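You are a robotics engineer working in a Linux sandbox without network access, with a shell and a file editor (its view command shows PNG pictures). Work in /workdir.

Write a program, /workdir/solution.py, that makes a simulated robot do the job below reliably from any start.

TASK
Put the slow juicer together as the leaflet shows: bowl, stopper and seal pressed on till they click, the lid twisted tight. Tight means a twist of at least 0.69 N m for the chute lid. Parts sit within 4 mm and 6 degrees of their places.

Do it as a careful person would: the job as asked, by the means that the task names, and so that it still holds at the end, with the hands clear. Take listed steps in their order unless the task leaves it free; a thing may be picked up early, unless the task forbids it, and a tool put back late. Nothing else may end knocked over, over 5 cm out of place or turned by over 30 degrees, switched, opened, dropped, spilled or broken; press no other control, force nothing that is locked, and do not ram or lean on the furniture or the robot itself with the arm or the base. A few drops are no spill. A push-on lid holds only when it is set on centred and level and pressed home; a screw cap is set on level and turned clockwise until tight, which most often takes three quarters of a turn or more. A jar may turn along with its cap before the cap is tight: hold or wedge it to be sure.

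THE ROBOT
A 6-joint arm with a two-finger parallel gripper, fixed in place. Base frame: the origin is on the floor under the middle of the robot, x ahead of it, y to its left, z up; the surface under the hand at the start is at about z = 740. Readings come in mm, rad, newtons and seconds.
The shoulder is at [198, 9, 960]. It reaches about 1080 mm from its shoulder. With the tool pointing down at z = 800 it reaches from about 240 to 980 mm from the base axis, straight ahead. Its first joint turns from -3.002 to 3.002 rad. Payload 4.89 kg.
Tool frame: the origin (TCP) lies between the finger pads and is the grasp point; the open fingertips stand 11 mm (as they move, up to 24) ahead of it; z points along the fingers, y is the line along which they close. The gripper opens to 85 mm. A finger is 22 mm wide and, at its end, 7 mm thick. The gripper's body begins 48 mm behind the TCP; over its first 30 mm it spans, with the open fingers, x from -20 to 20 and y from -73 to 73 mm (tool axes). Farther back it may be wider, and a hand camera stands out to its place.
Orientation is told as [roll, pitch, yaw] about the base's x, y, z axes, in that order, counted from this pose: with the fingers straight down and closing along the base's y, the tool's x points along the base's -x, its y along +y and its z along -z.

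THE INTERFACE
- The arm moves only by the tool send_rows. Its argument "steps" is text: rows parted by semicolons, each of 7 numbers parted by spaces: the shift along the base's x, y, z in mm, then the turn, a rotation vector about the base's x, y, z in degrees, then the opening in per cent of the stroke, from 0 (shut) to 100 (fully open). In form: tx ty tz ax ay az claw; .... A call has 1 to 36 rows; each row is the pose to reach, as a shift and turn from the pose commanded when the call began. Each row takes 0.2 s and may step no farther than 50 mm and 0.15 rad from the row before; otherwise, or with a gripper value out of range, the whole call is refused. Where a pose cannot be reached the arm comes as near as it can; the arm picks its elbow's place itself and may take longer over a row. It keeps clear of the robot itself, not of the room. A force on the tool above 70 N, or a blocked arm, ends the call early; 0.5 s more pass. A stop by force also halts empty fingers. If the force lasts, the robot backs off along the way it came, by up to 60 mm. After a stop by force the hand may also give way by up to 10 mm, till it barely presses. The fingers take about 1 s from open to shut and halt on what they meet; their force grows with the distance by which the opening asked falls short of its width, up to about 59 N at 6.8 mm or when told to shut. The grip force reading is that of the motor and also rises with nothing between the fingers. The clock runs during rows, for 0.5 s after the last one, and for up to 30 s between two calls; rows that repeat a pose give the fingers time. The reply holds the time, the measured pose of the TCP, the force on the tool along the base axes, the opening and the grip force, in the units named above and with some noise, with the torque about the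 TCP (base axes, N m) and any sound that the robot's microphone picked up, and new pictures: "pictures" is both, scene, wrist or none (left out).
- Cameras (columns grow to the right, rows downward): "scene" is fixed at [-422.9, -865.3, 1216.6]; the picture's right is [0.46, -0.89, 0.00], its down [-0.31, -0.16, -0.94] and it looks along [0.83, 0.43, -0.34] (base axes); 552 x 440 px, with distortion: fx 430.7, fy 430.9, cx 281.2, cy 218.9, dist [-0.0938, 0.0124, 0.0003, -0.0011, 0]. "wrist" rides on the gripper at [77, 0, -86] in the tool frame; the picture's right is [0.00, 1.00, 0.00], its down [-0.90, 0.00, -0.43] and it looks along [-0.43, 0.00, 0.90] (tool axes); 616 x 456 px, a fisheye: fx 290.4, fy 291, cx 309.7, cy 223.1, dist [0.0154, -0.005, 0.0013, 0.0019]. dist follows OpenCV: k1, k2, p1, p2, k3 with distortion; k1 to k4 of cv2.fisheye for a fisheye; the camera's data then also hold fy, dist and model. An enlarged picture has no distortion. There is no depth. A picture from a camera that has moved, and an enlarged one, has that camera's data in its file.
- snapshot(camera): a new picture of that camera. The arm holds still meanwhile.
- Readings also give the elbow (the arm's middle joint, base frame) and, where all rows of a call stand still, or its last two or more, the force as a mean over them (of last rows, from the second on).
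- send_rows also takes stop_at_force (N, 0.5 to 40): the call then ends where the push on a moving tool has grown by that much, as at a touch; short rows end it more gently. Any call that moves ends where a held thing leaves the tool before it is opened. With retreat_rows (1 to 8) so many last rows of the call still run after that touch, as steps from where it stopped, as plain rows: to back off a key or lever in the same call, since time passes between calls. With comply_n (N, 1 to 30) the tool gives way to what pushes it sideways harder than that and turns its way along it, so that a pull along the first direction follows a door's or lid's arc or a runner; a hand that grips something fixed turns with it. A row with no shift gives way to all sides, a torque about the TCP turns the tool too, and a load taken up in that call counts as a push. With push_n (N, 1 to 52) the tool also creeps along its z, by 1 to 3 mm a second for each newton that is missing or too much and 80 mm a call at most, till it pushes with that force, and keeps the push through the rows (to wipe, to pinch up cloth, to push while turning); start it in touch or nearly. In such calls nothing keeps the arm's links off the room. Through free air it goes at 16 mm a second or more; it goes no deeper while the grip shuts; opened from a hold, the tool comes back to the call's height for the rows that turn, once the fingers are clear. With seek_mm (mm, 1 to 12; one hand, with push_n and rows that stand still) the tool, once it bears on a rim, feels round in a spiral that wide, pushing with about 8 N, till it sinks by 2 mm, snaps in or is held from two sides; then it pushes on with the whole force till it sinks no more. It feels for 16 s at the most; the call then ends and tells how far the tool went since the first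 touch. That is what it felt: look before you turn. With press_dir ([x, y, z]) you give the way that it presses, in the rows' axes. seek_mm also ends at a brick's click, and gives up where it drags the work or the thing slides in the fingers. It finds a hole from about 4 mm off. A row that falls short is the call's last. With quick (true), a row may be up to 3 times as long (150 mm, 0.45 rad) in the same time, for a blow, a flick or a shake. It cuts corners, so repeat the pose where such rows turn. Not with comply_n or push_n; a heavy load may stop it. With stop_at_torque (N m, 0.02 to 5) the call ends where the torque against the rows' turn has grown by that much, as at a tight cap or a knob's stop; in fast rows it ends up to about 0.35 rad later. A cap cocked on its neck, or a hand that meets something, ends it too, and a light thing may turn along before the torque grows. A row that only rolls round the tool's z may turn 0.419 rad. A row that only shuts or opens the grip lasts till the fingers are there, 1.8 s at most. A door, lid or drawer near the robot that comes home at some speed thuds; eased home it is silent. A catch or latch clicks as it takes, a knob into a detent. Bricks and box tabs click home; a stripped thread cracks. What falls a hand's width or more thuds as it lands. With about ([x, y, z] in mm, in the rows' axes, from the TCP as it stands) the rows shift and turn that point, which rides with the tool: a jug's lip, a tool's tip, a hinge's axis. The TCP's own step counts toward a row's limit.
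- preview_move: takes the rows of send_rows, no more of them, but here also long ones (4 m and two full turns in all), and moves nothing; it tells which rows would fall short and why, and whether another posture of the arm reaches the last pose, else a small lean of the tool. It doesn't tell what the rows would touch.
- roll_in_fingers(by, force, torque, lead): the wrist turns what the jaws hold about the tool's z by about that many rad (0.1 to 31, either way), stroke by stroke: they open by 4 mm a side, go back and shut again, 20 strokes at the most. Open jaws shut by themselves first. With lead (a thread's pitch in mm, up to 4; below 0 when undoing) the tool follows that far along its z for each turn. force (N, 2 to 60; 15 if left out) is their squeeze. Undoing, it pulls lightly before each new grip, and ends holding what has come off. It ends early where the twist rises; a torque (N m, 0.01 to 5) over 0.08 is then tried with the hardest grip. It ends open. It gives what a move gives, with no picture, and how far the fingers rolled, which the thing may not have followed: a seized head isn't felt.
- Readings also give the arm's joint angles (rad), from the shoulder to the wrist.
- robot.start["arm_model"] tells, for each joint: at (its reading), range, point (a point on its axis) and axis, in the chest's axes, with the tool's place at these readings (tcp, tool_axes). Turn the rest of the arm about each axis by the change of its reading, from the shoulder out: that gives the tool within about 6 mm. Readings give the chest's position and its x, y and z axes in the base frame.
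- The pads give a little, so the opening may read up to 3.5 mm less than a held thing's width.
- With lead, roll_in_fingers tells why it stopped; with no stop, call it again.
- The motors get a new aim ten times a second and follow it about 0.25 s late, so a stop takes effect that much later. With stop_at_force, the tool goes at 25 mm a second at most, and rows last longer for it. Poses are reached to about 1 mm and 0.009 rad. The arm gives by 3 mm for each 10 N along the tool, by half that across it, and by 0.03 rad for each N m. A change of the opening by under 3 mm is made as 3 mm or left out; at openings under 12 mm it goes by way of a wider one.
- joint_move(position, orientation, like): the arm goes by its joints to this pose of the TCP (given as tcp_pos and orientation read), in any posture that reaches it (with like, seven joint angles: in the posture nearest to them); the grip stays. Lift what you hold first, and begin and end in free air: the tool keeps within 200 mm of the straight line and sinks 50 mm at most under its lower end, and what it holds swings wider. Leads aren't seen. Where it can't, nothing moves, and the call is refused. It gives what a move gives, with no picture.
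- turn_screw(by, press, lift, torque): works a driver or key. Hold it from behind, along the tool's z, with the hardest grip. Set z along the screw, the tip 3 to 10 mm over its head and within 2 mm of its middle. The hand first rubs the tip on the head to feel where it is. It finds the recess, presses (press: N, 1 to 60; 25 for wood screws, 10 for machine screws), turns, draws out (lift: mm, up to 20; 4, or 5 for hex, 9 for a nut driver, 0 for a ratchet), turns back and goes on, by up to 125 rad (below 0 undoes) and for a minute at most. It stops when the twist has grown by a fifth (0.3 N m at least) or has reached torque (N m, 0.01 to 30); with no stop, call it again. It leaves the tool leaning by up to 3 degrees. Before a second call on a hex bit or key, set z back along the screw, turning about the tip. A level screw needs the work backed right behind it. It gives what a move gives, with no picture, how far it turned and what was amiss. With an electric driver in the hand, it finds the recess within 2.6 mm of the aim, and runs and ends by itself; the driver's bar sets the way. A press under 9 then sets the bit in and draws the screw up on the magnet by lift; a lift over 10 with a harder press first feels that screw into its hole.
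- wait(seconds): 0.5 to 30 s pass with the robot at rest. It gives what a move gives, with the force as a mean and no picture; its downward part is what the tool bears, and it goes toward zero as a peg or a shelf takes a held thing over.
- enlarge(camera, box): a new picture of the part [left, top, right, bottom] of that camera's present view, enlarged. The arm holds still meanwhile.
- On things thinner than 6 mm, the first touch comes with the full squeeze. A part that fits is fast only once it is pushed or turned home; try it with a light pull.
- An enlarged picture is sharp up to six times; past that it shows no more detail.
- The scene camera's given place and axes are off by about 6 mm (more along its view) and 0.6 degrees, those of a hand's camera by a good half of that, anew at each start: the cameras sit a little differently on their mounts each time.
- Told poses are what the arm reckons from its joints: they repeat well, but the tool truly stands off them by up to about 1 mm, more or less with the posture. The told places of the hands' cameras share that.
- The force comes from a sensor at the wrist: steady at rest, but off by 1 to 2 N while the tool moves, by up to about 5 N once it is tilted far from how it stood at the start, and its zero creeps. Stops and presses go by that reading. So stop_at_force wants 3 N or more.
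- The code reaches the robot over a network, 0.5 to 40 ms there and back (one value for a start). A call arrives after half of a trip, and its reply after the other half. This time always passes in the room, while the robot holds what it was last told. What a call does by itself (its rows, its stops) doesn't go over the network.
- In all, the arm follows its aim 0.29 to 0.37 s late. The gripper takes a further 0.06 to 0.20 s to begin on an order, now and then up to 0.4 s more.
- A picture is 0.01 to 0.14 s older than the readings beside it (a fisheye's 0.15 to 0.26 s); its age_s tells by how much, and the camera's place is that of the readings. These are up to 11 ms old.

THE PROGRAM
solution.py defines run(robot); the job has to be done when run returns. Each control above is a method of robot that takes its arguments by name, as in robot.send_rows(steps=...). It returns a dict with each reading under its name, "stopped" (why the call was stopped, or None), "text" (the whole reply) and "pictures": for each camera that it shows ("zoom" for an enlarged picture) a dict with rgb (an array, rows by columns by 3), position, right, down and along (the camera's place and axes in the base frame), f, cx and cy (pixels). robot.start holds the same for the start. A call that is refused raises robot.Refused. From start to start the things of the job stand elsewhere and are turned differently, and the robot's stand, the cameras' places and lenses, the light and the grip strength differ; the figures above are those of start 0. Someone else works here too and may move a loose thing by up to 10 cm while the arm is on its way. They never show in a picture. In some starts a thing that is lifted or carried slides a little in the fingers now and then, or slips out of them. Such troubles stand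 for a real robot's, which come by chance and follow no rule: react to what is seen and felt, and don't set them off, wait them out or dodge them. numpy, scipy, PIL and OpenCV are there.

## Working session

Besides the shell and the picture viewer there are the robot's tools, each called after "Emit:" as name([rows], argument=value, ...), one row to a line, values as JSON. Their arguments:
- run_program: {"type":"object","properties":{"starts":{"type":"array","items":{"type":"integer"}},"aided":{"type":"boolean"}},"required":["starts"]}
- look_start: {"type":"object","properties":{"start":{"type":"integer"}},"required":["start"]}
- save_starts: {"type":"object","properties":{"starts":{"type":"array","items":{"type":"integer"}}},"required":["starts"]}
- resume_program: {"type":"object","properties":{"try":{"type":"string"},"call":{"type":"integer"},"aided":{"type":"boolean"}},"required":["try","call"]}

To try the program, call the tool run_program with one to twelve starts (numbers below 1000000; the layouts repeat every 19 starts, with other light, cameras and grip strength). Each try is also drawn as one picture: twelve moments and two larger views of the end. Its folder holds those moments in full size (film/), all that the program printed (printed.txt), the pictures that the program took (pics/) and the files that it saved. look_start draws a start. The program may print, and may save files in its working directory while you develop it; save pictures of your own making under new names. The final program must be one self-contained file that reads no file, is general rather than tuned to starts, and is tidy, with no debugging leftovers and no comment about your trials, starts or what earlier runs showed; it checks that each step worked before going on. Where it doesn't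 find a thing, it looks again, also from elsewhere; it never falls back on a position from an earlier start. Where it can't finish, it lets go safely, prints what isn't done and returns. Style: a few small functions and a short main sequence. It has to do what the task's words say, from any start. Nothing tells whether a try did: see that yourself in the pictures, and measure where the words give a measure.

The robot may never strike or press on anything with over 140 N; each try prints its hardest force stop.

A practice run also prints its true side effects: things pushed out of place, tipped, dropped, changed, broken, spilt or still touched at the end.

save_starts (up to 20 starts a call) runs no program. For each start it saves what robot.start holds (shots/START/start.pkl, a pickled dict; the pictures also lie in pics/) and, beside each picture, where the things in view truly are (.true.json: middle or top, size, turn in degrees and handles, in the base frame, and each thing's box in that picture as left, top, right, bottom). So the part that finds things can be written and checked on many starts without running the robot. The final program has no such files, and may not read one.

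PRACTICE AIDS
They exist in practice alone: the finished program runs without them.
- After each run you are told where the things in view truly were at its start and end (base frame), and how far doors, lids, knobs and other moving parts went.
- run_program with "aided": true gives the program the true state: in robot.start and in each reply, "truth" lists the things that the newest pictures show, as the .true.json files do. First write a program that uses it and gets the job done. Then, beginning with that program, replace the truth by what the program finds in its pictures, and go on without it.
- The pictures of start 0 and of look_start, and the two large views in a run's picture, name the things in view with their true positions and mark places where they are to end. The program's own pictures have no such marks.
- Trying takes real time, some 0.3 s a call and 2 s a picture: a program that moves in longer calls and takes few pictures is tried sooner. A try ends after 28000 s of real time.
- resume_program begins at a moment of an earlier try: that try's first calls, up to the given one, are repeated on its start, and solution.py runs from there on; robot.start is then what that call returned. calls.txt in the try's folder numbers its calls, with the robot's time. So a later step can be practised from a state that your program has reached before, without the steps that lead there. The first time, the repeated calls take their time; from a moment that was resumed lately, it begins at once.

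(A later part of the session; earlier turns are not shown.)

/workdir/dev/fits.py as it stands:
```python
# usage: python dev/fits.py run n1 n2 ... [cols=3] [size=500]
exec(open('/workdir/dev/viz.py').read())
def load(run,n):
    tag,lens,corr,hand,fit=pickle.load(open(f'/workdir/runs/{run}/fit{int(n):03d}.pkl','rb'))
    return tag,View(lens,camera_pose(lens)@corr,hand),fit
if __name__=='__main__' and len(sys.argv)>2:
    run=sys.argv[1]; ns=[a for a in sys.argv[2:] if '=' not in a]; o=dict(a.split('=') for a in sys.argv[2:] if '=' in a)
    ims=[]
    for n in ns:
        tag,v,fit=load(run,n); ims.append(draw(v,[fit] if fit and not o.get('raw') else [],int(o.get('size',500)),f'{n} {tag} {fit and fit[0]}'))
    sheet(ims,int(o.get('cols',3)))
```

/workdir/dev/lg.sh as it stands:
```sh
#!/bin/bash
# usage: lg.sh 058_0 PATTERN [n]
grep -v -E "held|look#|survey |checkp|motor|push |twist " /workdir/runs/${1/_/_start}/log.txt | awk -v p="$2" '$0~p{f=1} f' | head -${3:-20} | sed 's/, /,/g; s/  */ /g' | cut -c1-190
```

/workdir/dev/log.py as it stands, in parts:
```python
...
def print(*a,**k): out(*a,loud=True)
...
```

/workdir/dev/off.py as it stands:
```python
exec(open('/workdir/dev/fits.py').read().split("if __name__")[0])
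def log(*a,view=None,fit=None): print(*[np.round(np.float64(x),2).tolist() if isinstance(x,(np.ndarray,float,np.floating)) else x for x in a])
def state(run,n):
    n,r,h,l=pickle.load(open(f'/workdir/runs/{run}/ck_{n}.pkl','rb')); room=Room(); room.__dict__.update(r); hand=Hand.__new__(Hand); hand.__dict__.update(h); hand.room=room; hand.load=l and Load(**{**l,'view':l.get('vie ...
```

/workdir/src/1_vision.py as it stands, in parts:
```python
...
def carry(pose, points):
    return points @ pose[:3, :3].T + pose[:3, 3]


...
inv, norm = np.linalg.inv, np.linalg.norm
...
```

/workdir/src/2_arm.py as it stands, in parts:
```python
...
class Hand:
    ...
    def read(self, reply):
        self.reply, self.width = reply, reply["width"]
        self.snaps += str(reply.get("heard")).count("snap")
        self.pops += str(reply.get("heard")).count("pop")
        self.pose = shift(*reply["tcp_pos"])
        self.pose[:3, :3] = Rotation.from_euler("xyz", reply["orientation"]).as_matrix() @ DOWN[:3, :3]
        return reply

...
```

```bash
cd /workdir; dev/lg.sh 058_10 "DROP stopper" 16; dev/lg.sh 058_10 "DROP seal" 26
```

```text
 233 539.2 DROP stopper [-20,-157,56]
 235 542.0 stopper: -
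 240 554.5 look stopper table_fits [0.04,0.04,0.03,0.03] [-100.93,-63.07,-115.67] [430.06,-369.11,750.93] 90.0 #66
 242 576.4 wide stopper 0.55 [285.81,-369.94,754.0] 0.0 True #68
 246 587.0 look stopper table_fits [0.77,0.77,0.76,0.76] [15.25,-190.09,-116.14] [275.65,-373.59,750.1] 91.48 #69
 246 587.0 turning stopper 40.66 [16.8,21.8,0,8] [-11.69,36.06,-178.45] [-47.41,27.37,60.0] 91.48 0.0 [28.45,-43.71,3.9]
 248 594.1 see stopper 0.72 [-0.76,-0.67,0.0] 1.34 #71
 253 602.9 stopper: the fingers met something at the stopper
 258 614.3 look stopper table_fits [0.81,0.81,0.81,0.79] [15.15,-189.82,-115.67] [275.89,-373.37,750.93] 90.0 #72
 258 614.3 turning stopper 45.4 [16.8,21.8,0,8] [-12.53,44.12,1.86] [15.39,-42.29,20.0] 90.0 0.0 [28.21,-43.93,3.07]
 260 623.6 see stopper 0.71 [-0.67,0.06,0.0] 1.11 #74
 262 629.0 stopper: the fingers met something at the stopper
 267 641.1 look stopper table_fits [0.81,0.8,0.8,0.74] [15.3,-190.39,-115.55] [275.42,-373.54,750.62] 91.76 #75
 267 641.1 turning stopper 71.51 [16.8,21.8,0,8] [-11.41,36.29,-178.9] [-47.53,27.44,60.0] 91.76 0.0 [28.68,-43.77,3.38]
 269 650.5 see stopper 0.76 [0.84,-0.71,0.0] 2.05 #77
 271 656.4 stopper: the fingers met something at the stopper
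 406 959.1 DROP seal [-8,-9,205]
 408 961.7 seal: -
 413 975.0 look seal seat_fits [0.02,0.02,0.01,0.01] [-0.55,0.11,29.93] [467.04,-438.56,898.68] 1.34 #121
 413 975.0 look seal tumbled_fits [0.76,0.76,0.76,0.76] [-22.72,-18.95,13.9] [469.41,-409.31,868.75] 179.88 #123
 413 975.0 turning seal 40.51 [1.5,47.7,0,16] [-5.45,7.16,36.6] [3.06,8.4,-20.0] 179.88 180.0 [160.19,147.09,-121.8]
 416 1008.7 see seal 0.82 [-0.2,-0.05,0.0] 0.03 #125
 422 1017.7 see seal 0.67 [-0.23,-0.11,0.0] 0.05 #126
 425 1025.0 gripped seal 0.74 [-1.53,-0.21,0.0] [-0.29,-0.21,0.9] 54.9 37.6 #127
 426 1027.5 ! send_rows {'heard': 'pop'} [470.4,-408.4,946.1]
 426 1027.5 seal: the seal has left the fingers
 431 1038.8 look seal seat_fits [0.05,0.03,0.03,0.01] [-0.5,-0.49,-0.98] [466.67,-437.82,867.76] 2.02 #128
 431 1038.8 look seal tumbled_fits [0.76,0.74,0.41,0.38] [-12.54,-21.19,32.66] [462.92,-420.22,890.62] 123.48 #130
 578 1281.6 seal: a click is missing
 583 1291.9 look seal seat_fits [0.06,0.02,0.02,0.02] [-0.44,-0.45,4.31] [466.67,-438.35,873.05] 1.83 #132
 583 1291.9 look seal tumbled_fits [0.83,0.83,0.82,0.81] [-10.63,-22.97,27.3] [460.89,-417.93,883.51] 143.56 #134
 751 1565.7 seal: a click is missing
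 756 1575.9 look seal seat_fits [0.03,0.03,0.02,0.02] [-0.08,-0.15,0.63] [466.45,-438.51,869.38] 1.75 #136
 756 1575.9 look seal tumbled_fits [0.83,0.82,0.82,0.82] [-16.6,-21.4,27.29] [465.55,-414.98,883.27] 146.85 #138
 916 1848.3 seal: a click is missing
 921 1858.4 look seal seat_fits [0.05,0.04,0.04,0.03] [-0.14,-0.49,20.3] [466.4,-438.09,889.05] 1.84 #140
 921 1858.4 look seal tumbled_fits [0.88,0.88,0.88,0.87] [-21.33,-25.9,22.94] [463.95,-404.95,877.81] 175.09 #142
1075 2119.0 seal: a click is missing
1080 2129.4 look seal seat_fits [0.03,0.03,0.03,0.03] [0.21,-0.25,32.02] [466.49,-438.94,900.76] 2.04 #144
1080 2129.4 look seal tumbled_fits [0.89,0.89,0.89,0.89] [-17.36,-30.87,23.24] [457.6,-404.3,878.11] 175.69 #146
1251 2419.9 seal: a click is missing
1256 2430.2 look seal seat_fits [0.04,0.04,0.03,0.03] [0.21,0.56,35.04] [466.86,-439.26,903.79] 0.8 #148
```

```bash
cd /workdir; grep " wide " runs/058_start1/log.txt | tail -14 | sed 's/, /,/g; s/  */ /g' | cut -c1-100; dev/lg.sh 058_14 "stopper is not where" 40 | grep -v -E "wide|auger" | sed -n 2,22p; cat > dev/t13.py <<'E'
exec(open('/workdir/dev/off.py').read())
for n in (253,262,271):
    hand,room=state('058_start10',n); t=room.failed_grasps[-1]; print(hand.reply['text'].split('\n')[-1][:90],hand.reply['contact_force'],carry(inv(t),hand.pose[:3,3]).round(1),carry(inv(room.motor),hand.pose[:3,3]).round(), hand.reply['joint angles'])
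E
python dev/t13.py
```

```text
 590 1241.6 wide pusher 0.25 [603.0,-404.54,762.5] 83.55 False #147
 590 1241.6 wide pusher 0.25 [472.66,-410.82,783.75] 180.0 True #148
 592 1252.2 wide pusher 0.27 [417.91,-499.51,783.75] 180.0 True #149
 592 1252.2 wide pusher 0.23 [413.42,-498.72,783.75] 0.0 True #150
 594 1259.7 wide pusher 0.29 [522.48,-550.19,762.5] 83.55 True #151
 599 1282.2 wide pusher 0.27 [522.86,-551.81,762.5] 83.55 True #156
 601 1317.7 wide pusher 0.29 [615.68,-394.45,783.75] 0.0 True #157
 605 1331.2 wide pusher 0.28 [642.45,-394.09,762.5] 83.55 True #162
 611 1403.7 wide pusher 0.41 [650.63,-355.47,783.75] 0.0 True #167
 615 1414.6 wide pusher 0.27 [646.1,-424.9,762.5] 83.55 True #172
 617 1445.2 wide pusher 0.32 [545.32,-19.06,762.5] 83.55 True #173
 621 1458.9 wide pusher 0.31 [599.68,-319.75,783.75] 180.0 True #178
 628 1537.1 wide pusher 0.55 [593.46,-355.77,783.75] 180.0 True #183
 632 1548.5 wide pusher 0.42 [450.22,-493.3,783.75] 180.0 True #188
 238 542.3 look stopper table_fits [0.4,0.38,0.37,0.3] [-103.41,-67.65,-126.6] [431.88,-448.13,754.0] 0.0 #64
 238 542.3 look stopper tumbled_fits [0.78,0.77,0.75,0.73] [-104.27,-72.12,-126.46] [431.58,-447.51,753.6] 16.07 #66
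 238 542.3 turning stopper inf None
 238 542.3 stopper: there is no room to take the stopper
 243 578.0 look stopper table_fits [0.42,0.42,0.37,0.35] [-103.76,-68.73,-126.95] [432.1,-447.86,753.61] 4.27 #68
 243 578.0 plan stopper 64.93 [-31.52,-17.14,-59.61] [10.34,-38.64,14.98]
 245 587.3 see stopper 0.33 [-0.36,0.67,0.0] 0.46 #70
 248 593.0 see stopper 0.2 [3.4,-7.54,0.0] 0.38 #71
 248 593.0 stopper: the stopper is not between the fingers
 253 602.9 look stopper table_fits [0.43,0.42,0.4,0.33] [-103.55,-67.44,-126.6] [432.13,-448.18,754.0] 0.0 #72
 253 602.9 plan stopper 94.93 [-34.64,-20.0,-60.0] [10.34,-38.64,14.98]
 255 613.7 see stopper 0.22 [-3.52,5.74,0.0] 0.0 #74
 255 613.7 stopper: the stopper is not where it was
 260 623.6 look stopper table_fits [0.44,0.39,0.38,0.33] [-103.47,-66.71,-125.99] [433.12,-449.08,754.6] 2.58 #75
 260 623.6 plan stopper 124.93 [-33.2,-17.98,-59.55] [10.34,-38.64,14.98]
 262 633.8 see stopper 0.26 [-3.64,6.4,0.0] 0.31 #77
 262 633.8 stopper: the stopper is not where it was
 269 649.3 look stopper table_fits [0.45,0.43,0.38,0.38] [-103.54,-66.95,-126.6] [432.47,-448.53,754.0] 0.0 #79
 269 649.3 turning stopper inf None
 269 649.3 stopper: there is no room to take the stopper
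 276 673.2 look stopper table_fits [0.45,0.44,0.41,0.4] [-103.57,-66.53,-126.6] [432.78,-448.81,754.0] 0.0 #82
stopped in row 18: the force on the tool changed by as much as was asked; the commanded po [-0.7, 0.7, 1.7] [-1.   0.2 -1.8] [  75. -173.   28.] [-0.99, 0.503, 0.0, 2.196, 2.512, 2.21, 2.162]
stopped in row 18: the force on the tool changed by as much as was asked; the commanded po [-0.9, 0.5, 3.0] [ 0.1 -1.2 -3.1] [  73. -170.   28.] [-0.941, 0.562, 0.0, 2.105, 2.316, 2.304, -0.824]
stopped in row 18: the force on the tool changed by as much as was asked; the commanded po [-0.4, 1.2, 2.5] [-0.1  0.  -2.3] [  75. -173.   28.] [-0.986, 0.506, 0.0, 2.192, 2.51, 2.211, 2.159]
```

```bash
cd /workdir; wc -l src/*.py; cat build.sh; cat src/1_vision.py
```

```text
  455 src/1_vision.py
  302 src/2_arm.py
   77 src/3_find.py
  243 src/4_parts.py
  136 src/5_plan.py
  355 src/6_job.py
 1568 total
#!/bin/bash
cd /workdir; cat src/[1-9]*.py "$@" > solution.py; python3 -m py_compile solution.py
"""Assembles the slow juicer in the order of its leaflet.

Every part is found, and measured again in the fingers, by fitting its known
outline to enlarged pictures of the hand camera. Lengths are in mm, angles in
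degrees, poses are 4 x 4 matrices.
"""
import copy
import itertools
from collections import namedtuple
from contextlib import suppress
from dataclasses import dataclass

import cv2
import numpy as np
from scipy.optimize import least_squares
from scipy.spatial.transform import Rotation

TABLE = 740.0
X, Y, Z = np.eye(3)


# ---------------------------------------------------------------- geometry

def shift(x=0.0, y=0.0, z=0.0):
    pose = np.eye(4)
    pose[:3, 3] = x, y, z
    return pose


def turn(vector):
    """The pose that turns by a rotation vector given in degrees."""
    pose = np.eye(4)
    pose[:3, :3] = cv2.Rodrigues(np.radians(np.asarray(vector, float)))[0]
    return pose


def turn_of(pose):
    return Rotation.from_matrix(pose[:3, :3]).as_rotvec(degrees=True)


def nudge(six):
    return shift(*six[:3]) @ turn(six[3:])


def raised(pose, height):
    return shift(z=height) @ pose


def backed(tool, distance):
    """The tool's pose drawn back along its fingers."""
    return tool @ shift(z=-distance)


def carry(pose, points):
    return points @ pose[:3, :3].T + pose[:3, 3]


def unit(vectors):
    return vectors / (np.linalg.norm(vectors, axis=-1, keepdims=True) + 1e-9)


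def heading(vector):
    return np.degrees(np.arctan2(vector[1], vector[0]))


def angle_between(a, b):
    return np.degrees(np.arccos(np.clip(unit(a) @ unit(b), -1, 1)))


def tilt_of(pose):
    return angle_between(pose[:3, 2], Z)


def wrap(angle):
    return (angle + 180) % 360 - 180


def grid(*axes):
    return np.stack(np.meshgrid(*axes, indexing="ij"), -1).reshape(-1, len(axes))


def span(half, step):
    return np.arange(-int(half / step), int(half / step) + 1) * step


inv, norm = np.linalg.inv, np.linalg.norm


# ------------------------------------------------------------------ shapes

def ring(radius, z, x=0.0, y=0.0, arc=(0, 360)):
    """Points on a level circle, each with its tangent (n x 6)."""
    count = max(8, int((20 + radius) * (arc[1] - arc[0]) / 360))
    a = np.radians(np.linspace(*arc, count, endpoint=False) + 1)
    return np.c_[x + radius * np.cos(a), y + radius * np.sin(a), z + 0 * a,
                 -np.sin(a), np.cos(a), 0 * a]


def line(a, b, step=3.0):
    """Points on a straight edge, each with its tangent (n x 6)."""
    a, b = np.array(a, float), np.array(b, float)
    count = max(2, int(norm(b - a) / step))
    steps = (np.arange(count)[:, None] + 0.5) / count
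    return np.c_[a + steps * (b - a), np.tile(unit(b - a), (count, 1))]


class Shape:
    """A turned body, given as coloured (radius, height) outlines, with further edges."""

    def __init__(self, *outlines, extra=()):
        self.solid = np.zeros((700, 300), np.uint8)
        self.walls, self.sides, self.patches, corners = [], [], {}, {}
        for colour, numbers in outlines:
            outline = np.reshape(numbers, (-1, 2)).astype(float)
            if colour != "clear":
                cv2.fillPoly(self.solid, [np.int32(outline * 4 + [0, 8])], 1)
            for before, a, b in zip(np.roll(outline, 1, axis=0), outline, np.roll(outline, -1, axis=0)):
                self.walls.append((a, b))
                if a[0] > 0 and angle_between(a - before, b - a) > 35:
                    corners[tuple(a)] = ring(*a)
                if abs(b[1] - a[1]) > 5 and min(a[0], b[0]) > 0:
                    self.sides.append((a, b))
                if norm(b - a) > 3.5 and max(a[0], b[0]) > 0:
                    self.patches[colour] = np.vstack([*self.patches.get(colour, []), *ring(*(a + b) / 2)[::3, :3]])
        self.solid = cv2.erode(self.solid, np.ones((3, 3), np.uint8))
        self.round = Shape(*outlines) if len(extra) else self
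        self.rims = np.vstack([*corners.values(), *extra])
        self.radius, self.height = np.max(self.walls, axis=(0, 1))
        outer = np.vstack([np.linspace(a, b, 2 + int(b[1] - a[1]) // 25) for a, b in self.walls if b[1] > a[1]])
        self.hull = np.vstack([*(ring(*point) for point in np.unique(outer, axis=0)), *extra])[::4, :3]

    def centre(self):
        """The height of its centre of mass."""
        a, b = np.transpose(self.walls, (1, 0, 2))
        r, z = ((a + b) / 2).T
        return np.average(z, weights=r * r * (b - a)[:, 1])

    def on_edge(self, tilt):
        """Its pose on a table at this tilt, with its middle over the origin."""
        sine, cosine = np.sin(np.radians(tilt)), np.cos(np.radians(tilt))
        return shift(-self.height / 2 * sine, 0, np.max(np.dot(self.walls, [sine, -cosine]))) @ turn(tilt * Y)

    def falls_on(self, tilt):
        """Whether it topples on toward upright when it is let go at about this tilt."""
        heights = [carry(self.on_edge(tilt + more), self.centre() * Z)[2] for more in (-4, 0, 4, 8)]
        return (np.diff(heights) > 0).all()

    def rests(self):
        """The poses in which it can rest on a table, from upright to upside down."""
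        corners, centre, tilts = np.array(self.walls)[:, 0], np.array([0, self.centre()]), set()
        outline = cv2.convexHull(np.float32([*corners, *corners * [-1, 1]]))[:, 0]
        for a, b in zip(outline, np.roll(outline, -1, axis=0)):
            if b[1] >= a[1] and 1.5 < (centre - a) @ unit(b - a) < norm(b - a) - 1.5:
                tilts.add(abs(heading(b - a)))
        return [self.on_edge(tilt) for tilt in sorted(tilts)]

    def inside(self, points):
        """Which points, given in the shape's frame, lie in its opaque matter."""
        rows = np.clip(points[..., 2] * 4 + 8, 0, 699).astype(int)
        cols = np.clip(np.hypot(points[..., 0], points[..., 1]) * 4, 0, 299).astype(int)
        return self.solid[rows, cols] > 0

    def distance(self, points):
        """How far these points are from its surface; below 0 inside it."""
        a, b = np.transpose(self.walls, (1, 0, 2))
        offset = np.c_[np.hypot(points[:, 0], points[:, 1]), points[:, 2]][:, None] - a
        share = np.clip((offset * (b - a)).sum(-1) / ((b - a) ** 2).sum(-1), 0, 1)
        apart = norm(offset - share[..., None] * (b - a), axis=-1)[:, a[:, 0] + b[:, 0] > 0].min(axis=1)
        return np.where(self.inside(points), -apart, apart)

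    def shows(self, points, eye):
        """Which of these points the body does not hide from the eye."""
        depth = np.geomspace(0.6, norm(points, axis=1).max(initial=0) + self.radius + self.height, 130)
        return ~self.inside(points[:, None] + unit(eye - points)[:, None] * depth[:, None]).any(axis=1)

    def edges(self, eye):
        """The rims and silhouettes that are seen from the eye."""
        found = [self.rims]
        for (r0, z0), (r1, z1) in self.sides:
            cosine = (r0 + (r1 - r0) / (z1 - z0) * (eye[2] - z0)) / (np.hypot(*eye[:2]) + 1e-6)
            for sign in (1, -1) if abs(cosine) < 0.9 else ():
                a = np.arctan2(eye[1], eye[0]) + sign * np.arccos(cosine)
                way = np.array([np.cos(a), np.sin(a), 0])
                found.append(line(r0 * way + z0 * Z, r1 * way + z1 * Z))
        found = np.vstack(found)
        return found[self.shows(found[:, :3], eye)]


def mat_rings():
    for s, radius in itertools.product((1, -1), (35.85, 37.9)):
        yield ring(radius, 12.9, s * 100.9, arc=(-90 * s - 30, -90 * s + 210))


def mat_edges():
    yield from mat_rings()
    for s in (1, -1):
        for t in (1, -1):
            start = {(1, 1): 0, (-1, 1): 90, (-1, -1): 180, (1, -1): 270}[s, t]
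            yield ring(40, 6, s * 103, t * 20, arc=(start, start + 90))
            yield line((s * 20, t * 60, 6), (s * 103, t * 60, 6))
        yield line((s * 143, -20, 6), (s * 143, 20, 6))


def bowl_edges():
    yield from (ring(11.45, 25.3, 84.7), ring(8.55, 25.3, 84.7), line((-96.3, -14, 16.3), (-96.3, 14, 16.3)))
    for s in (1, -1):
        yield line((-94, s * 16.45, 16.3), (-58, s * 16.45, 16.3))
        yield line((58, s * 10.85, 8.6), (76, s * 10.85, 8.6))


def auger_edges():
    t = np.linspace(0, 1, 50)
    for start, (r0, r1, bulge, z0, z1) in itertools.product(
            (0, 180), ((29.5, 18, 5.5, 3.9, 40.6), (25.8, 13.45, 8.8, 8.5, 44.2))):
        radius, a = r0 + (r1 - r0) * t + bulge * t * (1 - t), np.radians(start + 457 * t)
        points = np.c_[radius * np.cos(a), radius * np.sin(a), z0 + (z1 - z0) * t]
        yield np.c_[points, unit(np.gradient(points, axis=0))]
    for start, (angle, r0, r1, z) in itertools.product((0, 180), ((96, 14.2, 18, 43.8), (-1, 26.2, 29.3, 5))):
        way = turn((start + angle) * Z)[:3, 0]
        yield line(r0 * way + z * Z, r1 * way + z * Z, 0.35)


MOTOR_BODY = [("red", [0, 8, 57.9, 8, 51, 90, 55.9, 108, 0, 108]),
              ("dark", [0, 108, 55.9, 108, 55.9, 114, 19.5, 114, 19.5, 118, 17, 120.8, 0, 120.8])]
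SHAPES = {
    "body": Shape(*MOTOR_BODY),
    "motor": Shape(*MOTOR_BODY, extra=list(mat_rings())),
    "mat": Shape(*MOTOR_BODY, extra=list(mat_edges())),
    "cup": Shape(("dark", [0, 0, 32.6, 0, 33.75, 70, 30.7, 70, 29.7, 4.5, 0, 4.5])),
    "beaker": Shape(("clear", [0, 0, 32.7, 0, 32.8, 4.4, 0, 4.4]),
                    ("clear", [29.7, 4.4, 32.8, 4.4, 33.75, 70, 30.7, 70])),
    "sieve": Shape(("green", [24.5, 0, 26.9, 0, 29.5, 14, 34.8, 14, 34.8, 28, 31.75, 28, 31.75, 18,
                              26.8, 14, 24.5, 3]), ("white", [0, 0, 24.5, 0, 24.5, 3, 0, 3])),
    "bowl": Shape(("dark", [20.1, 0, 55.9, 0, 55.9, 6, 20.1, 6]),
                  ("clear", [52.9, 6, 55.9, 6, 55.3, 51.1, 53.7, 51.1]), extra=list(bowl_edges())),
    "seal": Shape(("white", [7.1, 0, 23.85, 0, 23.85, 3, 12.95, 3, 12.95, 13.9, 7.1, 13.9])),
    "stopper": Shape(("green", [0, 0, 5, 0, 6.5, 2.3, 6.5, 14, 10.93, 14, 10.93, 26.8, 10.3, 28, 0, 28])),
    "frame": Shape(("dark", [46.1, 52, 51.4, 52, 51.4, 59.8, 47.1, 59.8]),
                   ("dark", [43.6, 0, 51.4, 0, 51.4, 6, 43.6, 6])),
    "basket": Shape(("brown", [41.5, 56.3, 44.6, 56.3, 44.6, 73, 41.5, 73]),
                    ("dark", [32.7, 5.5, 35.5, 5.5, 44.6, 56.3, 41.5, 56.3]),
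                    ("brown", [24.5, 0, 34.6, 0, 35.5, 5.5, 24.5, 5.5])),
    "auger": Shape(("brown", [0, 0, 25.6, 0, 25.3, 11, 22.8, 22, 18.8, 33, 13.9, 44, 0, 44]),
                   ("brown", [0, 44, 6.9, 44, 6.65, 59.2, 0, 59.2]), extra=list(auger_edges())),
    "lid": Shape(("dark", [56.8, 0, 60.2, 0, 60.2, 7.4, 56.8, 7.4]),
                 ("clear", [56.8, 7.4, 60.2, 7.4, 60, 40, 57.9, 44, 22, 44, 22, 96, 18.9, 97, 18.9, 40,
                            56.8, 40])),
    "hopper": Shape(("red", [23, 0, 26, 0, 26, 14, 29, 15, 45.65, 34.1, 45.65, 44, 42.55, 44,
                             42.55, 34.3, 24.85, 16.2, 19.2, 16.2, 19.2, 12, 23, 12])),
    "pusher": Shape(("dark", [0, 0, 17.7, 0, 17.7, 50, 23.35, 50, 23.35, 53.8, 10.95, 53.8, 10.95, 77,
                              13.85, 79.6, 13.8, 87.5, 0, 87.5])),
}


# ---------------------------------------------------------------- pictures

def camera_pose(picture):
    pose = shift(*picture["position"])
    pose[:3, :3] = Rotation.from_matrix(
        np.c_[picture["right"], picture["down"], picture["along"]]).as_matrix()
    return pose


def to_pixels(lens, points):
    """Projects points given in the camera's frame."""
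    xy, z = points[..., :2], points[..., 2:]
    if lens.get("model") == "fisheye":
        r = norm(xy, axis=-1, keepdims=True) + 1e-6
        a = np.arctan2(r, z)
        xy = xy / r * a * np.polyval([*lens["dist"][::-1], 1], a * a)
    else:
        xy = xy / np.maximum(z, 1)
        if lens.get("model") == "radial":
            r2 = np.minimum((xy * xy).sum(-1, keepdims=True), 2)
            xy = xy * (1 + lens["dist"][0] * r2 + lens["dist"][1] * r2 * r2)
    return xy * [lens["f"], lens.get("fy", lens["f"])] + [lens["cx"], lens["cy"]]


def sample(image, pixels, border=cv2.BORDER_CONSTANT):
    where = np.ascontiguousarray(pixels, np.float32)
    return np.concatenate([cv2.remap(image, where[i:i + 30000], None, cv2.INTER_LINEAR,
                                     borderMode=border) for i in range(0, len(where), 30000)])


class View:
    """A picture with its camera; `hand` is the tool's pose and opening at that time."""

    def __init__(self, picture, pose, hand=None):
        self.lens, self.pose, self.hand = picture, pose, hand
        self.blurred, self.masks, self.screens = {}, {}, []
        self.size = np.array(picture["rgb"].shape[1::-1])
        self.tone = cv2.GaussianBlur(np.sqrt(picture["rgb"].astype(np.float32)), (0, 0), 1.1)
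        dx, dy = (cv2.Sobel(self.tone, -1, i, 1 - i) / 8 for i in (1, 0))
        power = (dx * dx + dy * dy).sum(-1)
        self.noise = max(np.sqrt(np.percentile(power, 40)), 0.015)
        self.slant = np.dstack([(dx * dx - dy * dy).sum(-1), 2 * (dx * dy).sum(-1)])
        self.slant /= (power + np.float32(3 * self.noise) ** 2)[..., None]

    def pixels(self, points):
        return to_pixels(self.lens, carry(inv(self.pose), points))

    def spread(self, points, poses):
        """The pixels of a shape's points for each of its poses."""
        local = (inv(self.pose) @ poses).astype(np.float32)
        turned = points.astype(np.float32) @ local[:, :3, :3].transpose(0, 2, 1)
        return to_pixels(self.lens, turned + local[:, None, :3, 3])

    def scale(self, point):
        """Pixels to the mm at this point."""
        return self.lens["f"] / norm(point - self.pose[:3, 3])

    def shows(self, points):
        """Which points lie inside the picture and not behind the hand or a screening part."""
        pixels = self.pixels(points)
        inside = ((pixels > 3) & (pixels < self.size - 4)).all(axis=1)
        for shape, pose in self.screens:
            inside &= shape.shows(carry(inv(pose), points), carry(inv(pose), self.pose[:3, 3]))
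        if self.hand is None:
            return inside
        tool, width = self.hand
        steps = np.linspace(0, 1, 40)[:, None, None]
        eye, ends = carry(inv(tool), self.pose[:3, 3]), carry(inv(tool), points)
        ends = eye + (ends - eye) * np.minimum(1, 115 / np.maximum(ends[:, 2:] - eye[2], 1))
        x, y, z = np.abs(eye + steps * (ends - eye) + 200 * Z).transpose(2, 0, 1)
        back = 200 + tip_reach(width) - z
        outward = y - width / 2
        finger = (back > -2) & (x < 13) & (outward > -1) & (outward < 10 + 0.8 * back)
        links = (back > 36) & (x < 21) & (outward > -1) & (y < 75)
        return inside & ~(finger | links | ((z < 150) & (x < 22) & (y < 75))).any(axis=0)

    def edges(self, shape, pose):
        edges = shape.edges(carry(inv(pose), self.pose[:3, 3]))
        return edges[self.shows(carry(pose, edges[:, :3]))]

    def normals(self, edges, pose):
        pixels = self.pixels(carry(pose, edges[:, :3]))
        along = unit(self.pixels(carry(pose, edges[:, :3] + 0.1 * edges[:, 3:])) - pixels)
        return pixels, along[:, ::-1] * [-1, 1]

    def agreement(self, edges, poses, blur):
        """For each pose, how well the picture's edges run along the shape's (up to 1)."""
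        if len(edges) < 12:
            return np.zeros(len(poses))
        sigma = round(2 * blur * self.scale(poses[len(poses) // 2, :3, 3])) / 2
        if sigma not in self.blurred:
            self.blurred[sigma] = cv2.GaussianBlur(self.slant, (0, 0), sigma + 0.1)
        n = self.normals(edges, poses[len(poses) // 2])[1]
        wanted = np.c_[n[:, 0] ** 2 - n[:, 1] ** 2, 2 * n[:, 0] * n[:, 1]]
        return (sample(self.blurred[sigma], self.spread(edges[:, :3], poses)) * wanted).sum(-1).mean(-1)

    def match(self, edges, pose, reach):
        """The picture's edge within `reach` mm of each model point: where, and how trusty."""
        pixels, normals = self.normals(edges, pose)
        scale = self.scale(carry(pose, edges[:, :3]).mean(axis=0))
        steps = span(max(2.0, reach * scale) + 1, 0.5)
        across = pixels[:, None] + steps[:, None] * normals[:, None]
        along = (normals[:, ::-1] * [-1, 1])[:, None]
        tone = sum(sample(self.tone, across + k * along, cv2.BORDER_REPLICATE) for k in (-3, -1, 1, 3))
        slope, steps = norm(tone[:, 2:] - tone[:, :-2], axis=2) / 4, steps[1:-1]
        best = (slope * (1 - 0.5 * (steps / steps[-1]) ** 2))[:, 1:-1].argmax(axis=1) + 1
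        a, b, c = (slope[np.arange(len(best)), best + k] for k in (-1, 0, 1))
        offset = steps[best] + 0.25 * np.clip((c - a) / (2 * b - a - c + 1e-6), -2, 2)
        trust = (b >= np.maximum(a, c)) * b ** 2 / (b ** 2 + (4 * self.noise) ** 2)
        return pixels + offset[:, None] * normals, normals * (trust / scale)[:, None]

    def mask(self, colour, wood):
        """Where the picture has this colour, as set against the table's wood."""
        if not self.masks:
            r, g, b = np.moveaxis(np.log((self.tone ** 2 + 2) / wood), 2, 0)
            plain = (r - b < -0.13) & (r - g > -0.42)
            self.masks = {"green": r - g < -0.42, "red": r - g > 0.4,
                          "brown": (r - b > 0.08) & (np.abs(r - g) < 0.4), "dark": plain & (g < 0),
                          "white": plain & (g > -0.1), "clear": plain & (g > -0.3)}
        return self.masks[colour].astype(np.float32)

    def colouring(self, shape, poses, wood):
        """For each pose, how well the shape's colours are found in the picture (up to 1)."""
        pose, hits = poses[len(poses) // 2], [np.zeros((len(poses), 1))]
        eye = carry(inv(pose), self.pose[:3, 3])
        for colour, points in shape.patches.items():
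            points = points[shape.shows(points, eye) & self.shows(carry(pose, points))]
            points = points[::1 + len(points) * len(poses) // 600000]
            if len(points):
                hits.append(sample(self.mask(colour, wood), self.spread(points, poses)))
        return np.minimum(1.0, 0.3 + np.hstack(hits).mean(axis=1))

    def likeness(self, shape, poses, blur, wood):
        """A quick rating of many poses that differ only by shifts."""
        edges = shape.edges(carry(inv(poses[len(poses) // 2]), self.pose[:3, 3]))
        return self.agreement(edges[::1 + len(edges) // 110], poses, blur) * self.colouring(shape, poses, wood)

    def rating(self, shape, pose, wood=None):
        """How well the shape at this pose fits the picture's edges, and its colours if the wood's is given."""
        edges = self.edges(shape, pose)
        whole = len(edges) / len(shape.edges(carry(inv(pose), self.pose[:3, 3])))
        fit = self.agreement(edges, pose[None], 0)[0] * min(1.0, whole / 0.6)
        return fit if wood is None else fit * self.colouring(shape, pose[None], wood)[0]


def tip_reach(width):
    """How far the fingertips stand ahead of the TCP at this opening."""
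    return np.interp(width, [0, 22, 42, 68, 85], [23.6, 23.9, 22.2, 17, 11])


def best_of(view, shape, poses, blur):
    """Of these poses, the one that agrees best with the picture."""
    edges = view.edges(shape, poses[len(poses) // 2])
    edges = edges[::1 + len(edges) * len(poses) // 1500000]
    return poses[view.agreement(edges, poses, blur).argmax()]


def best_turned(view, shape, pose, turns, offsets, blur):
    """The best of the pose's turns about the vertical, each shifted by each level offset."""
    upright, best = shift(*pose[:3, 3]), []
    for angle in turns:
        poses = slid(upright @ turn(angle * Z) @ inv(upright) @ pose, offsets)
        scores = view.agreement(view.edges(shape, poses[len(poses) // 2]), poses, blur)
        best.append((scores.max(), poses[scores.argmax()]))
    return max(best, key=lambda found: found[0])[1]


def slid(pose, offsets):
    """The pose shifted by each of these offsets, level ones or in space."""
    poses = np.tile(pose, (len(offsets), 1, 1))
    poses[:, :len(offsets[0]), 3] += offsets
    return poses


def fit_edges(views, shape, model, size, reaches, poses=None):
    """Fits model(x), which gives the shape's pose for each view, to the views' edges."""
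    x = np.zeros(size)
    for reach in reaches:
        seen = []
        for i, (view, pose) in enumerate(zip(views, poses or model(x))):
            edges = view.edges(shape, pose)
            if len(edges) >= 12:
                seen.append((i, edges[:, :3], *view.match(edges, pose, reach)))

        def misses(x):
            trial = model(x)
            off = np.concatenate([((views[i].pixels(carry(trial[i], points)) - found) * weight).sum(1)
                                  for i, points, found, weight in seen] + [[0]]) * 3 / reach
            return np.r_[off / (1 + off * off) ** 0.3, x]
        x, poses = least_squares(misses, x, max_nfev=15).x, None
    return x


def refine(views, shape, pose, slack, axes=None, reaches=(1.6, 0.9, 0.6, 0.6)):
    """The pose fitted closely; `slack` is its freedom along and about `axes`."""
    axes = shift(*pose[:3, 3]) if axes is None else axes
    inner = inv(axes) @ pose

    def model(x):
        return [axes @ nudge(x * slack) @ inner] * len(views)
    return model(fit_edges(views, shape, model, 6, reaches))[0]
```

```bash
cd /workdir; cat src/2_arm.py
```

```text
# ------------------------------------------------------- the arm and the room

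DOWN = turn(180 * Y)
SHOULDER = np.array([60.0, 0.0, 960.0])
UPPER_ARM, FOREARM, WRIST_SIDE, WRIST_LINK, WRIST_TO_TCP = 425, 392, 134, 100, 242
STROKE = 85.0
FINGER_BALLS = 24


def arm_posture(tools):
    """For tool poses: the margin to the arm's limits, its last joint's angle, balls round its links."""
    ahead, along = -tools[:, :3, 0], tools[:, :3, 2]
    wrist = tools[:, :3, 3] - WRIST_TO_TCP * along
    out = wrist - SHOULDER
    radius = np.hypot(out[:, 0], out[:, 1])
    swing = np.arctan2(out[:, 1], out[:, 0]) - np.arcsin(np.minimum(1, WRIST_SIDE / radius))
    side = np.c_[-np.sin(swing), np.cos(swing), 0 * swing]
    link = unit(np.cross(along, side))
    knuckle = wrist - WRIST_LINK * link
    chord = knuckle - WRIST_SIDE * side - SHOULDER
    length = norm(chord, axis=1, keepdims=True)
    cosine = np.clip((UPPER_ARM ** 2 + length ** 2 - FOREARM ** 2) / (2 * UPPER_ARM * length), -1, 1)
    elbow = SHOULDER + UPPER_ARM * (cosine * chord + np.sqrt(1 - cosine ** 2) * np.cross(chord, side)) / length
    roll = np.degrees(np.arctan2((np.cross(link, ahead) * along).sum(1), (link * ahead).sum(1)))
    margin = np.min([UPPER_ARM + FOREARM - 14 - length[:, 0], length[:, 0] - 230, radius - 290,
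                     90 - 100 * np.abs((along * side).sum(1)), 167 - np.abs(roll),
                     3 * (np.degrees(swing) + 105), norm(chord + 200 * Z, axis=1) - 300], axis=0)
    links = [(SHOULDER + 138 * side, elbow + 138 * side, 7, 62), (elbow + 138 * side, elbow, 3, 65),
             (elbow, SHOULDER + chord, 11, 54), (SHOULDER + chord - 36 * side, knuckle, 5, 52),
             (knuckle - 30 * link, wrist, 4, 50), (wrist - 30 * along, wrist + 130 * along, 7, 42)]
    balls = [np.c_[a + (b - a) * t, np.full(len(tools), r)]
             for a, b, count, r in links for t in np.linspace(0, 1, count)]
    return margin, roll, np.stack(balls, axis=1)


def hand_balls(width):
    """Balls (x, y, z, radius) round the fingers, then the gripper and its camera, in the tool's frame."""
    tip, half = tip_reach(width), width / 2
    balls = [(x, s * (half + 3.5), tip - back, 3.6)
             for s in (1, -1) for x in (-7.5, 0, 7.5) for back in (3.6, 11, 20, 30)]
    balls += [(82, 0, -95, 21), (55, 0, -110, 12), (-46, 0, -92, 20), (-46, 0, -112, 20), (0, 0, -70, 22)]
    for s in (1, -1):
        balls += [(0, s * (half + 14), tip - 48, 16), (0, s * (half / 2 + 36), tip / 2 - 56, 17),
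                  (0, s * 55, -70, 18), (0, s * 25, -70, 22)]
    return np.array(balls, float)


class Room:
    """Where the juicer and the parts were last seen, and how much space that leaves."""

    def __init__(self):
        self.motor = self.wood = None
        self.parts = {}
        self.failed_grasps = []

    def gap(self, points, skip=(), floor=True):
        """Distance from each point to the nearest thing, with or without the table top."""
        gap = points[:, 2] - TABLE * floor
        if self.motor is None:
            return gap - 125
        x, y, z = carry(inv(self.motor), points).T
        walls = np.minimum(x + 408, 470 - y)
        leaflet = np.max([0.88 * (240 - y) + 0.47 * z, z - 268, -113 - x, x - 313], axis=0)
        clutter = np.maximum(540 - x, z - 340)
        mat = np.max([np.abs(x) - 143, np.abs(y) - 60, z - 10], axis=0)
        fork = np.max([np.abs(x + 58) - 9, np.abs(y) - 24, np.abs(z - 117) - 10], axis=0)
        gap = np.min([gap, walls, leaflet, clutter, mat, fork], axis=0)
        things = [("body", self.motor), ("pusher", self.motor @ shift(z=72))]
        things += [(name, pose) for name, pose in self.parts.items() if name not in skip]
        if "bowl" in self.parts and "bowl" not in skip:
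            things += [("seal", self.parts["bowl"] @ shift(x, 0, 12)) for x in (-80, 76)]
        for name, pose in things:
            shape, local = SHAPES[name], carry(inv(pose), points)
            near = norm(local - shape.height / 2 * Z, axis=1) < gap + shape.radius + shape.height / 2
            gap[near] = np.minimum(gap[near], shape.distance(local[near]))
        return gap

    def screens(self, name, spot):
        """The motor and the other parts that may hide something at this spot."""
        return [(SHAPES[other], pose) for other, pose in {"body": self.motor, **self.parts}.items()
                if other != name and norm(pose[:2, 3] - spot[:2]) < 140]

    def spaces(self, tools, balls, skip=(), leeway=0):
        """For tool poses, the space round each ball of hand and arm; very low where out of reach."""
        margin, _, links = arm_posture(tools)
        reached = margin > -leeway
        centres = balls[:, :3] @ tools[:, :3, :3].transpose(0, 2, 1) + tools[:, None, :3, 3]
        hand = np.dstack([centres, np.tile(balls[:, 3], (len(tools), 1))])
        every = np.concatenate([hand, links], axis=1)
        spaces, every = np.full(every.shape[:2], -1000.0), every[reached]
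        spaces[reached] = self.gap(every[..., :3].reshape(-1, 3), skip).reshape(every.shape[:2]) - every[..., 3]
        return spaces


def station(tool):
    """The tool's place, its lean (a level rotation vector) and its yaw, counted on as the last joint turns."""
    along = tool[:3, 2]
    lean = unit(np.cross(-Z, along)) * angle_between(-Z, along)
    yaw = heading(-(turn(-lean) @ tool)[:3, 0])
    about = heading(tool[:3, 3] - SHOULDER) - 12 - arm_posture(tool[None])[1][0]
    return np.r_[tool[:3, 3], lean[:2], about + wrap(yaw - about)]


def leg_length(a, b):
    return max(norm(b[:3] - a[:3]), 6 * norm(b[3:] - a[3:]))


def route(stations, step):
    """Poses about `step` mm apart through the stations, eased at each of them."""
    poses = []
    for a, b in zip(stations, stations[1:]):
        for t in np.linspace(0, 1, int(1.4 * leg_length(a, b) / step) + 2)[1:]:
            at = a + (b - a) * (t - 0.4 * np.sin(2 * np.pi * t) / (2 * np.pi))
            poses.append(shift(*at[:3]) @ turn([*at[3:5], 0]) @ turn(at[5] * Z) @ DOWN)
    return np.array(poses)


def ways(start, goal):
    """Lists of stations from start to goal: the plain ways, then detours, the short and low ones first."""
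    def length(way):
        return sum(map(leg_length, way, way[1:])) + 4 * max(at[2] for at in way)

    def lifted(at, height):
        return np.r_[at[:2], max(at[2], height), at[3:]]
    plain, detours, dice = [[start, goal]], [], np.random.default_rng(0)
    for height in np.arange(min(start[2], goal[2]) + 30, 1300, 30):
        for shares in (0, 1), (0.3, 1), (0.6, 1), (0, 0.7), (0, 0.4), (0.3, 0.7), (0,), (1,):
            plain.append([start, *(lifted(start + share * (goal - start), height) for share in shares), goal])
    for _ in range(400):
        via = start + dice.random() * (goal - start) + dice.normal(0, [110, 110, 50, 5, 5, 0])
        up, over = (lifted(end, end[2] + dice.exponential(50)) for end in (start, goal))
        detours.append([start, up, lifted(via, dice.uniform(900, 1250)), over, goal])
    return sorted(plain, key=length) + sorted(detours, key=length)


class Mishap(Exception):
    """A step did not go as meant; it is tried again after a fresh look."""


@dataclass
class Load:
    """The part in the fingers."""
    name: str
    pose: np.ndarray            # in the tool's frame
    width: float                # of the fingers when it was taken
    source: np.ndarray          # where it was taken from
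    view: View = None           # of how it sits in the fingers
    fit: np.ndarray = None      # of its outline to that view, in the tool's frame


class Hand:
    """Moves the tool, works the fingers and takes pictures."""

    def __init__(self, robot, room):
        self.robot, self.room = robot, room
        self.snaps = self.pops = 0
        self.read(robot.start)
        self.opening = STROKE
        self.lens = robot.start["pictures"]["wrist"]
        self.mount = inv(self.pose) @ camera_pose(self.lens)
        self.correction = np.eye(4)
        self.load = None

    def read(self, reply):
        self.reply, self.width = reply, reply["width"]
        self.snaps += str(reply.get("heard")).count("snap")
        self.pops += str(reply.get("heard")).count("pop")
        self.pose = shift(*reply["tcp_pos"])
        self.pose[:3, :3] = Rotation.from_euler("xyz", reply["orientation"]).as_matrix() @ DOWN[:3, :3]
        return reply

    def follow(self, poses, **options):
        """Runs through the poses; tells whether it got to the end without a stop that was asked for."""
        for first in range(0, len(poses), 36):
            rows = [[*(pose[:3, 3] - self.pose[:3, 3]), *turn_of(pose @ inv(self.pose)),
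                     100 * self.opening / STROKE] for pose in poses[first:first + 36]]
            text = "; ".join(" ".join(f"{value:.2f}" for value in row) for row in rows)
            stopped = self.read(self.robot.send_rows(steps=text, **options))["stopped"] or ""
            if self.load and ("left the tool" in stopped or self.width < self.load.width - 2.5):
                raise Mishap(f"the {self.let_go()} has left the fingers")
            if "pop" in str(self.reply.get("heard")):
                raise Mishap("a part that had clicked has come loose")
            for note in self.reply:
                if "out of reach" in note or "leant on" in note:
                    raise Mishap(note)
            if stopped and not options and "left the tool" not in stopped:
                raise Mishap("the hand has met something")
            if stopped:
                return False
        return True

    def let_go(self):
        """Notes that the held part is loose again, where the fingers last had it."""
        load, self.load = self.load, None
        self.room.parts[load.name] = self.pose @ load.pose
        return load.name

    def glide(self, goal, step=25, **options):
        """Goes straight to the goal."""
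        for _ in range(2):
            poses = route([station(self.pose), station(goal)], step)
            arrived = self.follow([*poses, poses[-1]], **options)
            if arrived or "left the tool" not in self.reply["stopped"]:
                break
        return arrived

    def settle(self, goal, point=np.zeros(3)):
        """Goes to a goal nearby and works off what this point of the tool falls short by."""
        self.glide(goal, 15)
        for leeway in np.arange(0.45, 0.9, 0.08):
            miss = carry(goal, point) - carry(self.pose, point)
            if norm(miss[:2]) < leeway:
                break
            self.follow([shift(*0.8 * miss) @ self.pose] * 2)

    def rise(self, height, step=15, **options):
        """Goes straight up, or down, from where the tool is."""
        return self.glide(raised(self.pose, height), step, **options)

    def fingers(self, opening):
        self.opening = float(np.clip(opening, 0, STROKE))
        self.follow([self.pose] * 3)

    def balls(self):
        balls = hand_balls(self.width)
        if self.load:
            points = carry(self.load.pose, SHAPES[self.load.name].hull)
            balls = np.vstack([balls, np.c_[points, np.full(len(points), 3)]])
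        return balls

    def clearance(self, way):
        """The least space that a way leaves, but for what is as tight at its two ends."""
        poses, balls = np.array([self.pose, *route(way, 25)]), self.balls()
        away = np.array([norm(poses[:, :2, 3] - end[:2], axis=1) for end in (way[0], way[-1])])
        lowest = (poses[:, 2, :3] @ balls[:, :3].T - balls[:, 3]).min(axis=1) + poses[:, 2, 3] - TABLE
        if (lowest < np.minimum(25 if self.load else 105, 2 * away.min(axis=0) - 20)).any():
            return 0
        if self.load:
            inward = carry(inv(self.room.motor), poses[:, :3, 3])[:, 1]
            if inward.min() < min(-120, inward[0], inward[-1]) - 10:
                return 0
        leeway = max(7, 3 - arm_posture(poses[:1])[0][0])
        space = self.room.spaces(poses, balls, leeway=leeway).min(axis=1)
        excused = (np.maximum(space[[0, -1]], [-40, -5])[:, None] - 3 + away / 4).min(axis=0)
        return space[space < excused].min(initial=99)

    def plan(self, goal):
        """Stations of a short way to the goal that keeps clear of everything."""
        rated = []
        for way in ways(station(self.pose), station(goal)):
            rated.append((self.clearance(way), way))
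            if rated[-1][0] >= 25:
                break
        space, way = max(rated, key=lambda found: found[0])
        if len(rated) > 125: log("tight", space, len(rated), self.pose[:3, 3], goal[:3, 3])
        if space < 6:
            raise Mishap("there is no clear way")
        return way

    def travel(self, goal):
        """Goes to the goal round whatever is in the way."""
        poses = route(self.plan(goal), 28 if self.load else 42)
        if not self.follow([*poses, poses[-1]]):
            raise Mishap("a move was cut short")

    def picture(self, points):
        """An enlarged picture that holds these points."""
        pixels = to_pixels(self.lens, carry(inv(self.pose @ self.mount), points))
        size = np.array(self.lens["rgb"].shape[1::-1])
        low = np.clip(pixels.min(axis=0) - 4, 0, size - 40)
        high = np.clip(pixels.max(axis=0) + 4, low + 39, size - 1)
        picture = self.robot.enlarge(camera="wrist", box=[int(v) for v in (*low, *high)])["pictures"]["zoom"]
        tool = camera_pose(picture) @ inv(self.mount)
        tool[:3, 3] = self.pose[:3, 3]
        return View(picture, tool @ self.mount @ self.correction, (tool, self.width))

    def picture_round(self, centre, radius):
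        across = (self.pose @ self.mount)[:3, :2]
        return self.picture(centre + radius * np.vstack([across.T, -across.T]))

    def face(self, centre, distance, yaw=None, pitch=5, unlike=None):
        """Goes where the camera has a free view of this spot, from another side than the view `unlike`."""
        yaw = heading(centre - SHOULDER) if yaw is None else yaw
        choices = grid(span(180, 20), np.arange(-45, 16, 10), [1, 1.2, 1.45, 1.8])
        sight = turn(-10 * Y)[:3, 2] * distance
        tools = np.array([shift(*centre) @ turn((yaw + a) * Z) @ turn(b * Y) @ DOWN
                          @ shift(*-(self.mount[:3, 3] + c * sight)) for a, b, c in choices])
        eyes = (tools @ self.mount)[:, :3, 3]
        rays = centre + unit(eyes - centre)[:, None] * np.linspace(100, distance, 8)[:, None]
        free = self.room.gap(rays.reshape(-1, 3)).reshape(len(tools), -1).min(axis=1)
        space = self.room.spaces(tools, self.balls()).min(axis=1)
        cost = (np.abs(choices[:, 0]) / 8 + np.abs(choices[:, 1] - pitch) + 50 * choices[:, 2]
                + 10 * np.maximum(0, 30 - space) + 2 * np.maximum(0, 30 - free))
        if unlike:
            cost += 10 * np.maximum(0, 35 - angle_between(eyes - centre, unlike.pose[:3, 3] - centre))
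        self.travel(tools[cost.argmin()])

    def look(self, centre, radius, *viewpoint):
        self.face(centre, *viewpoint)
        return self.picture_round(centre, radius)
```

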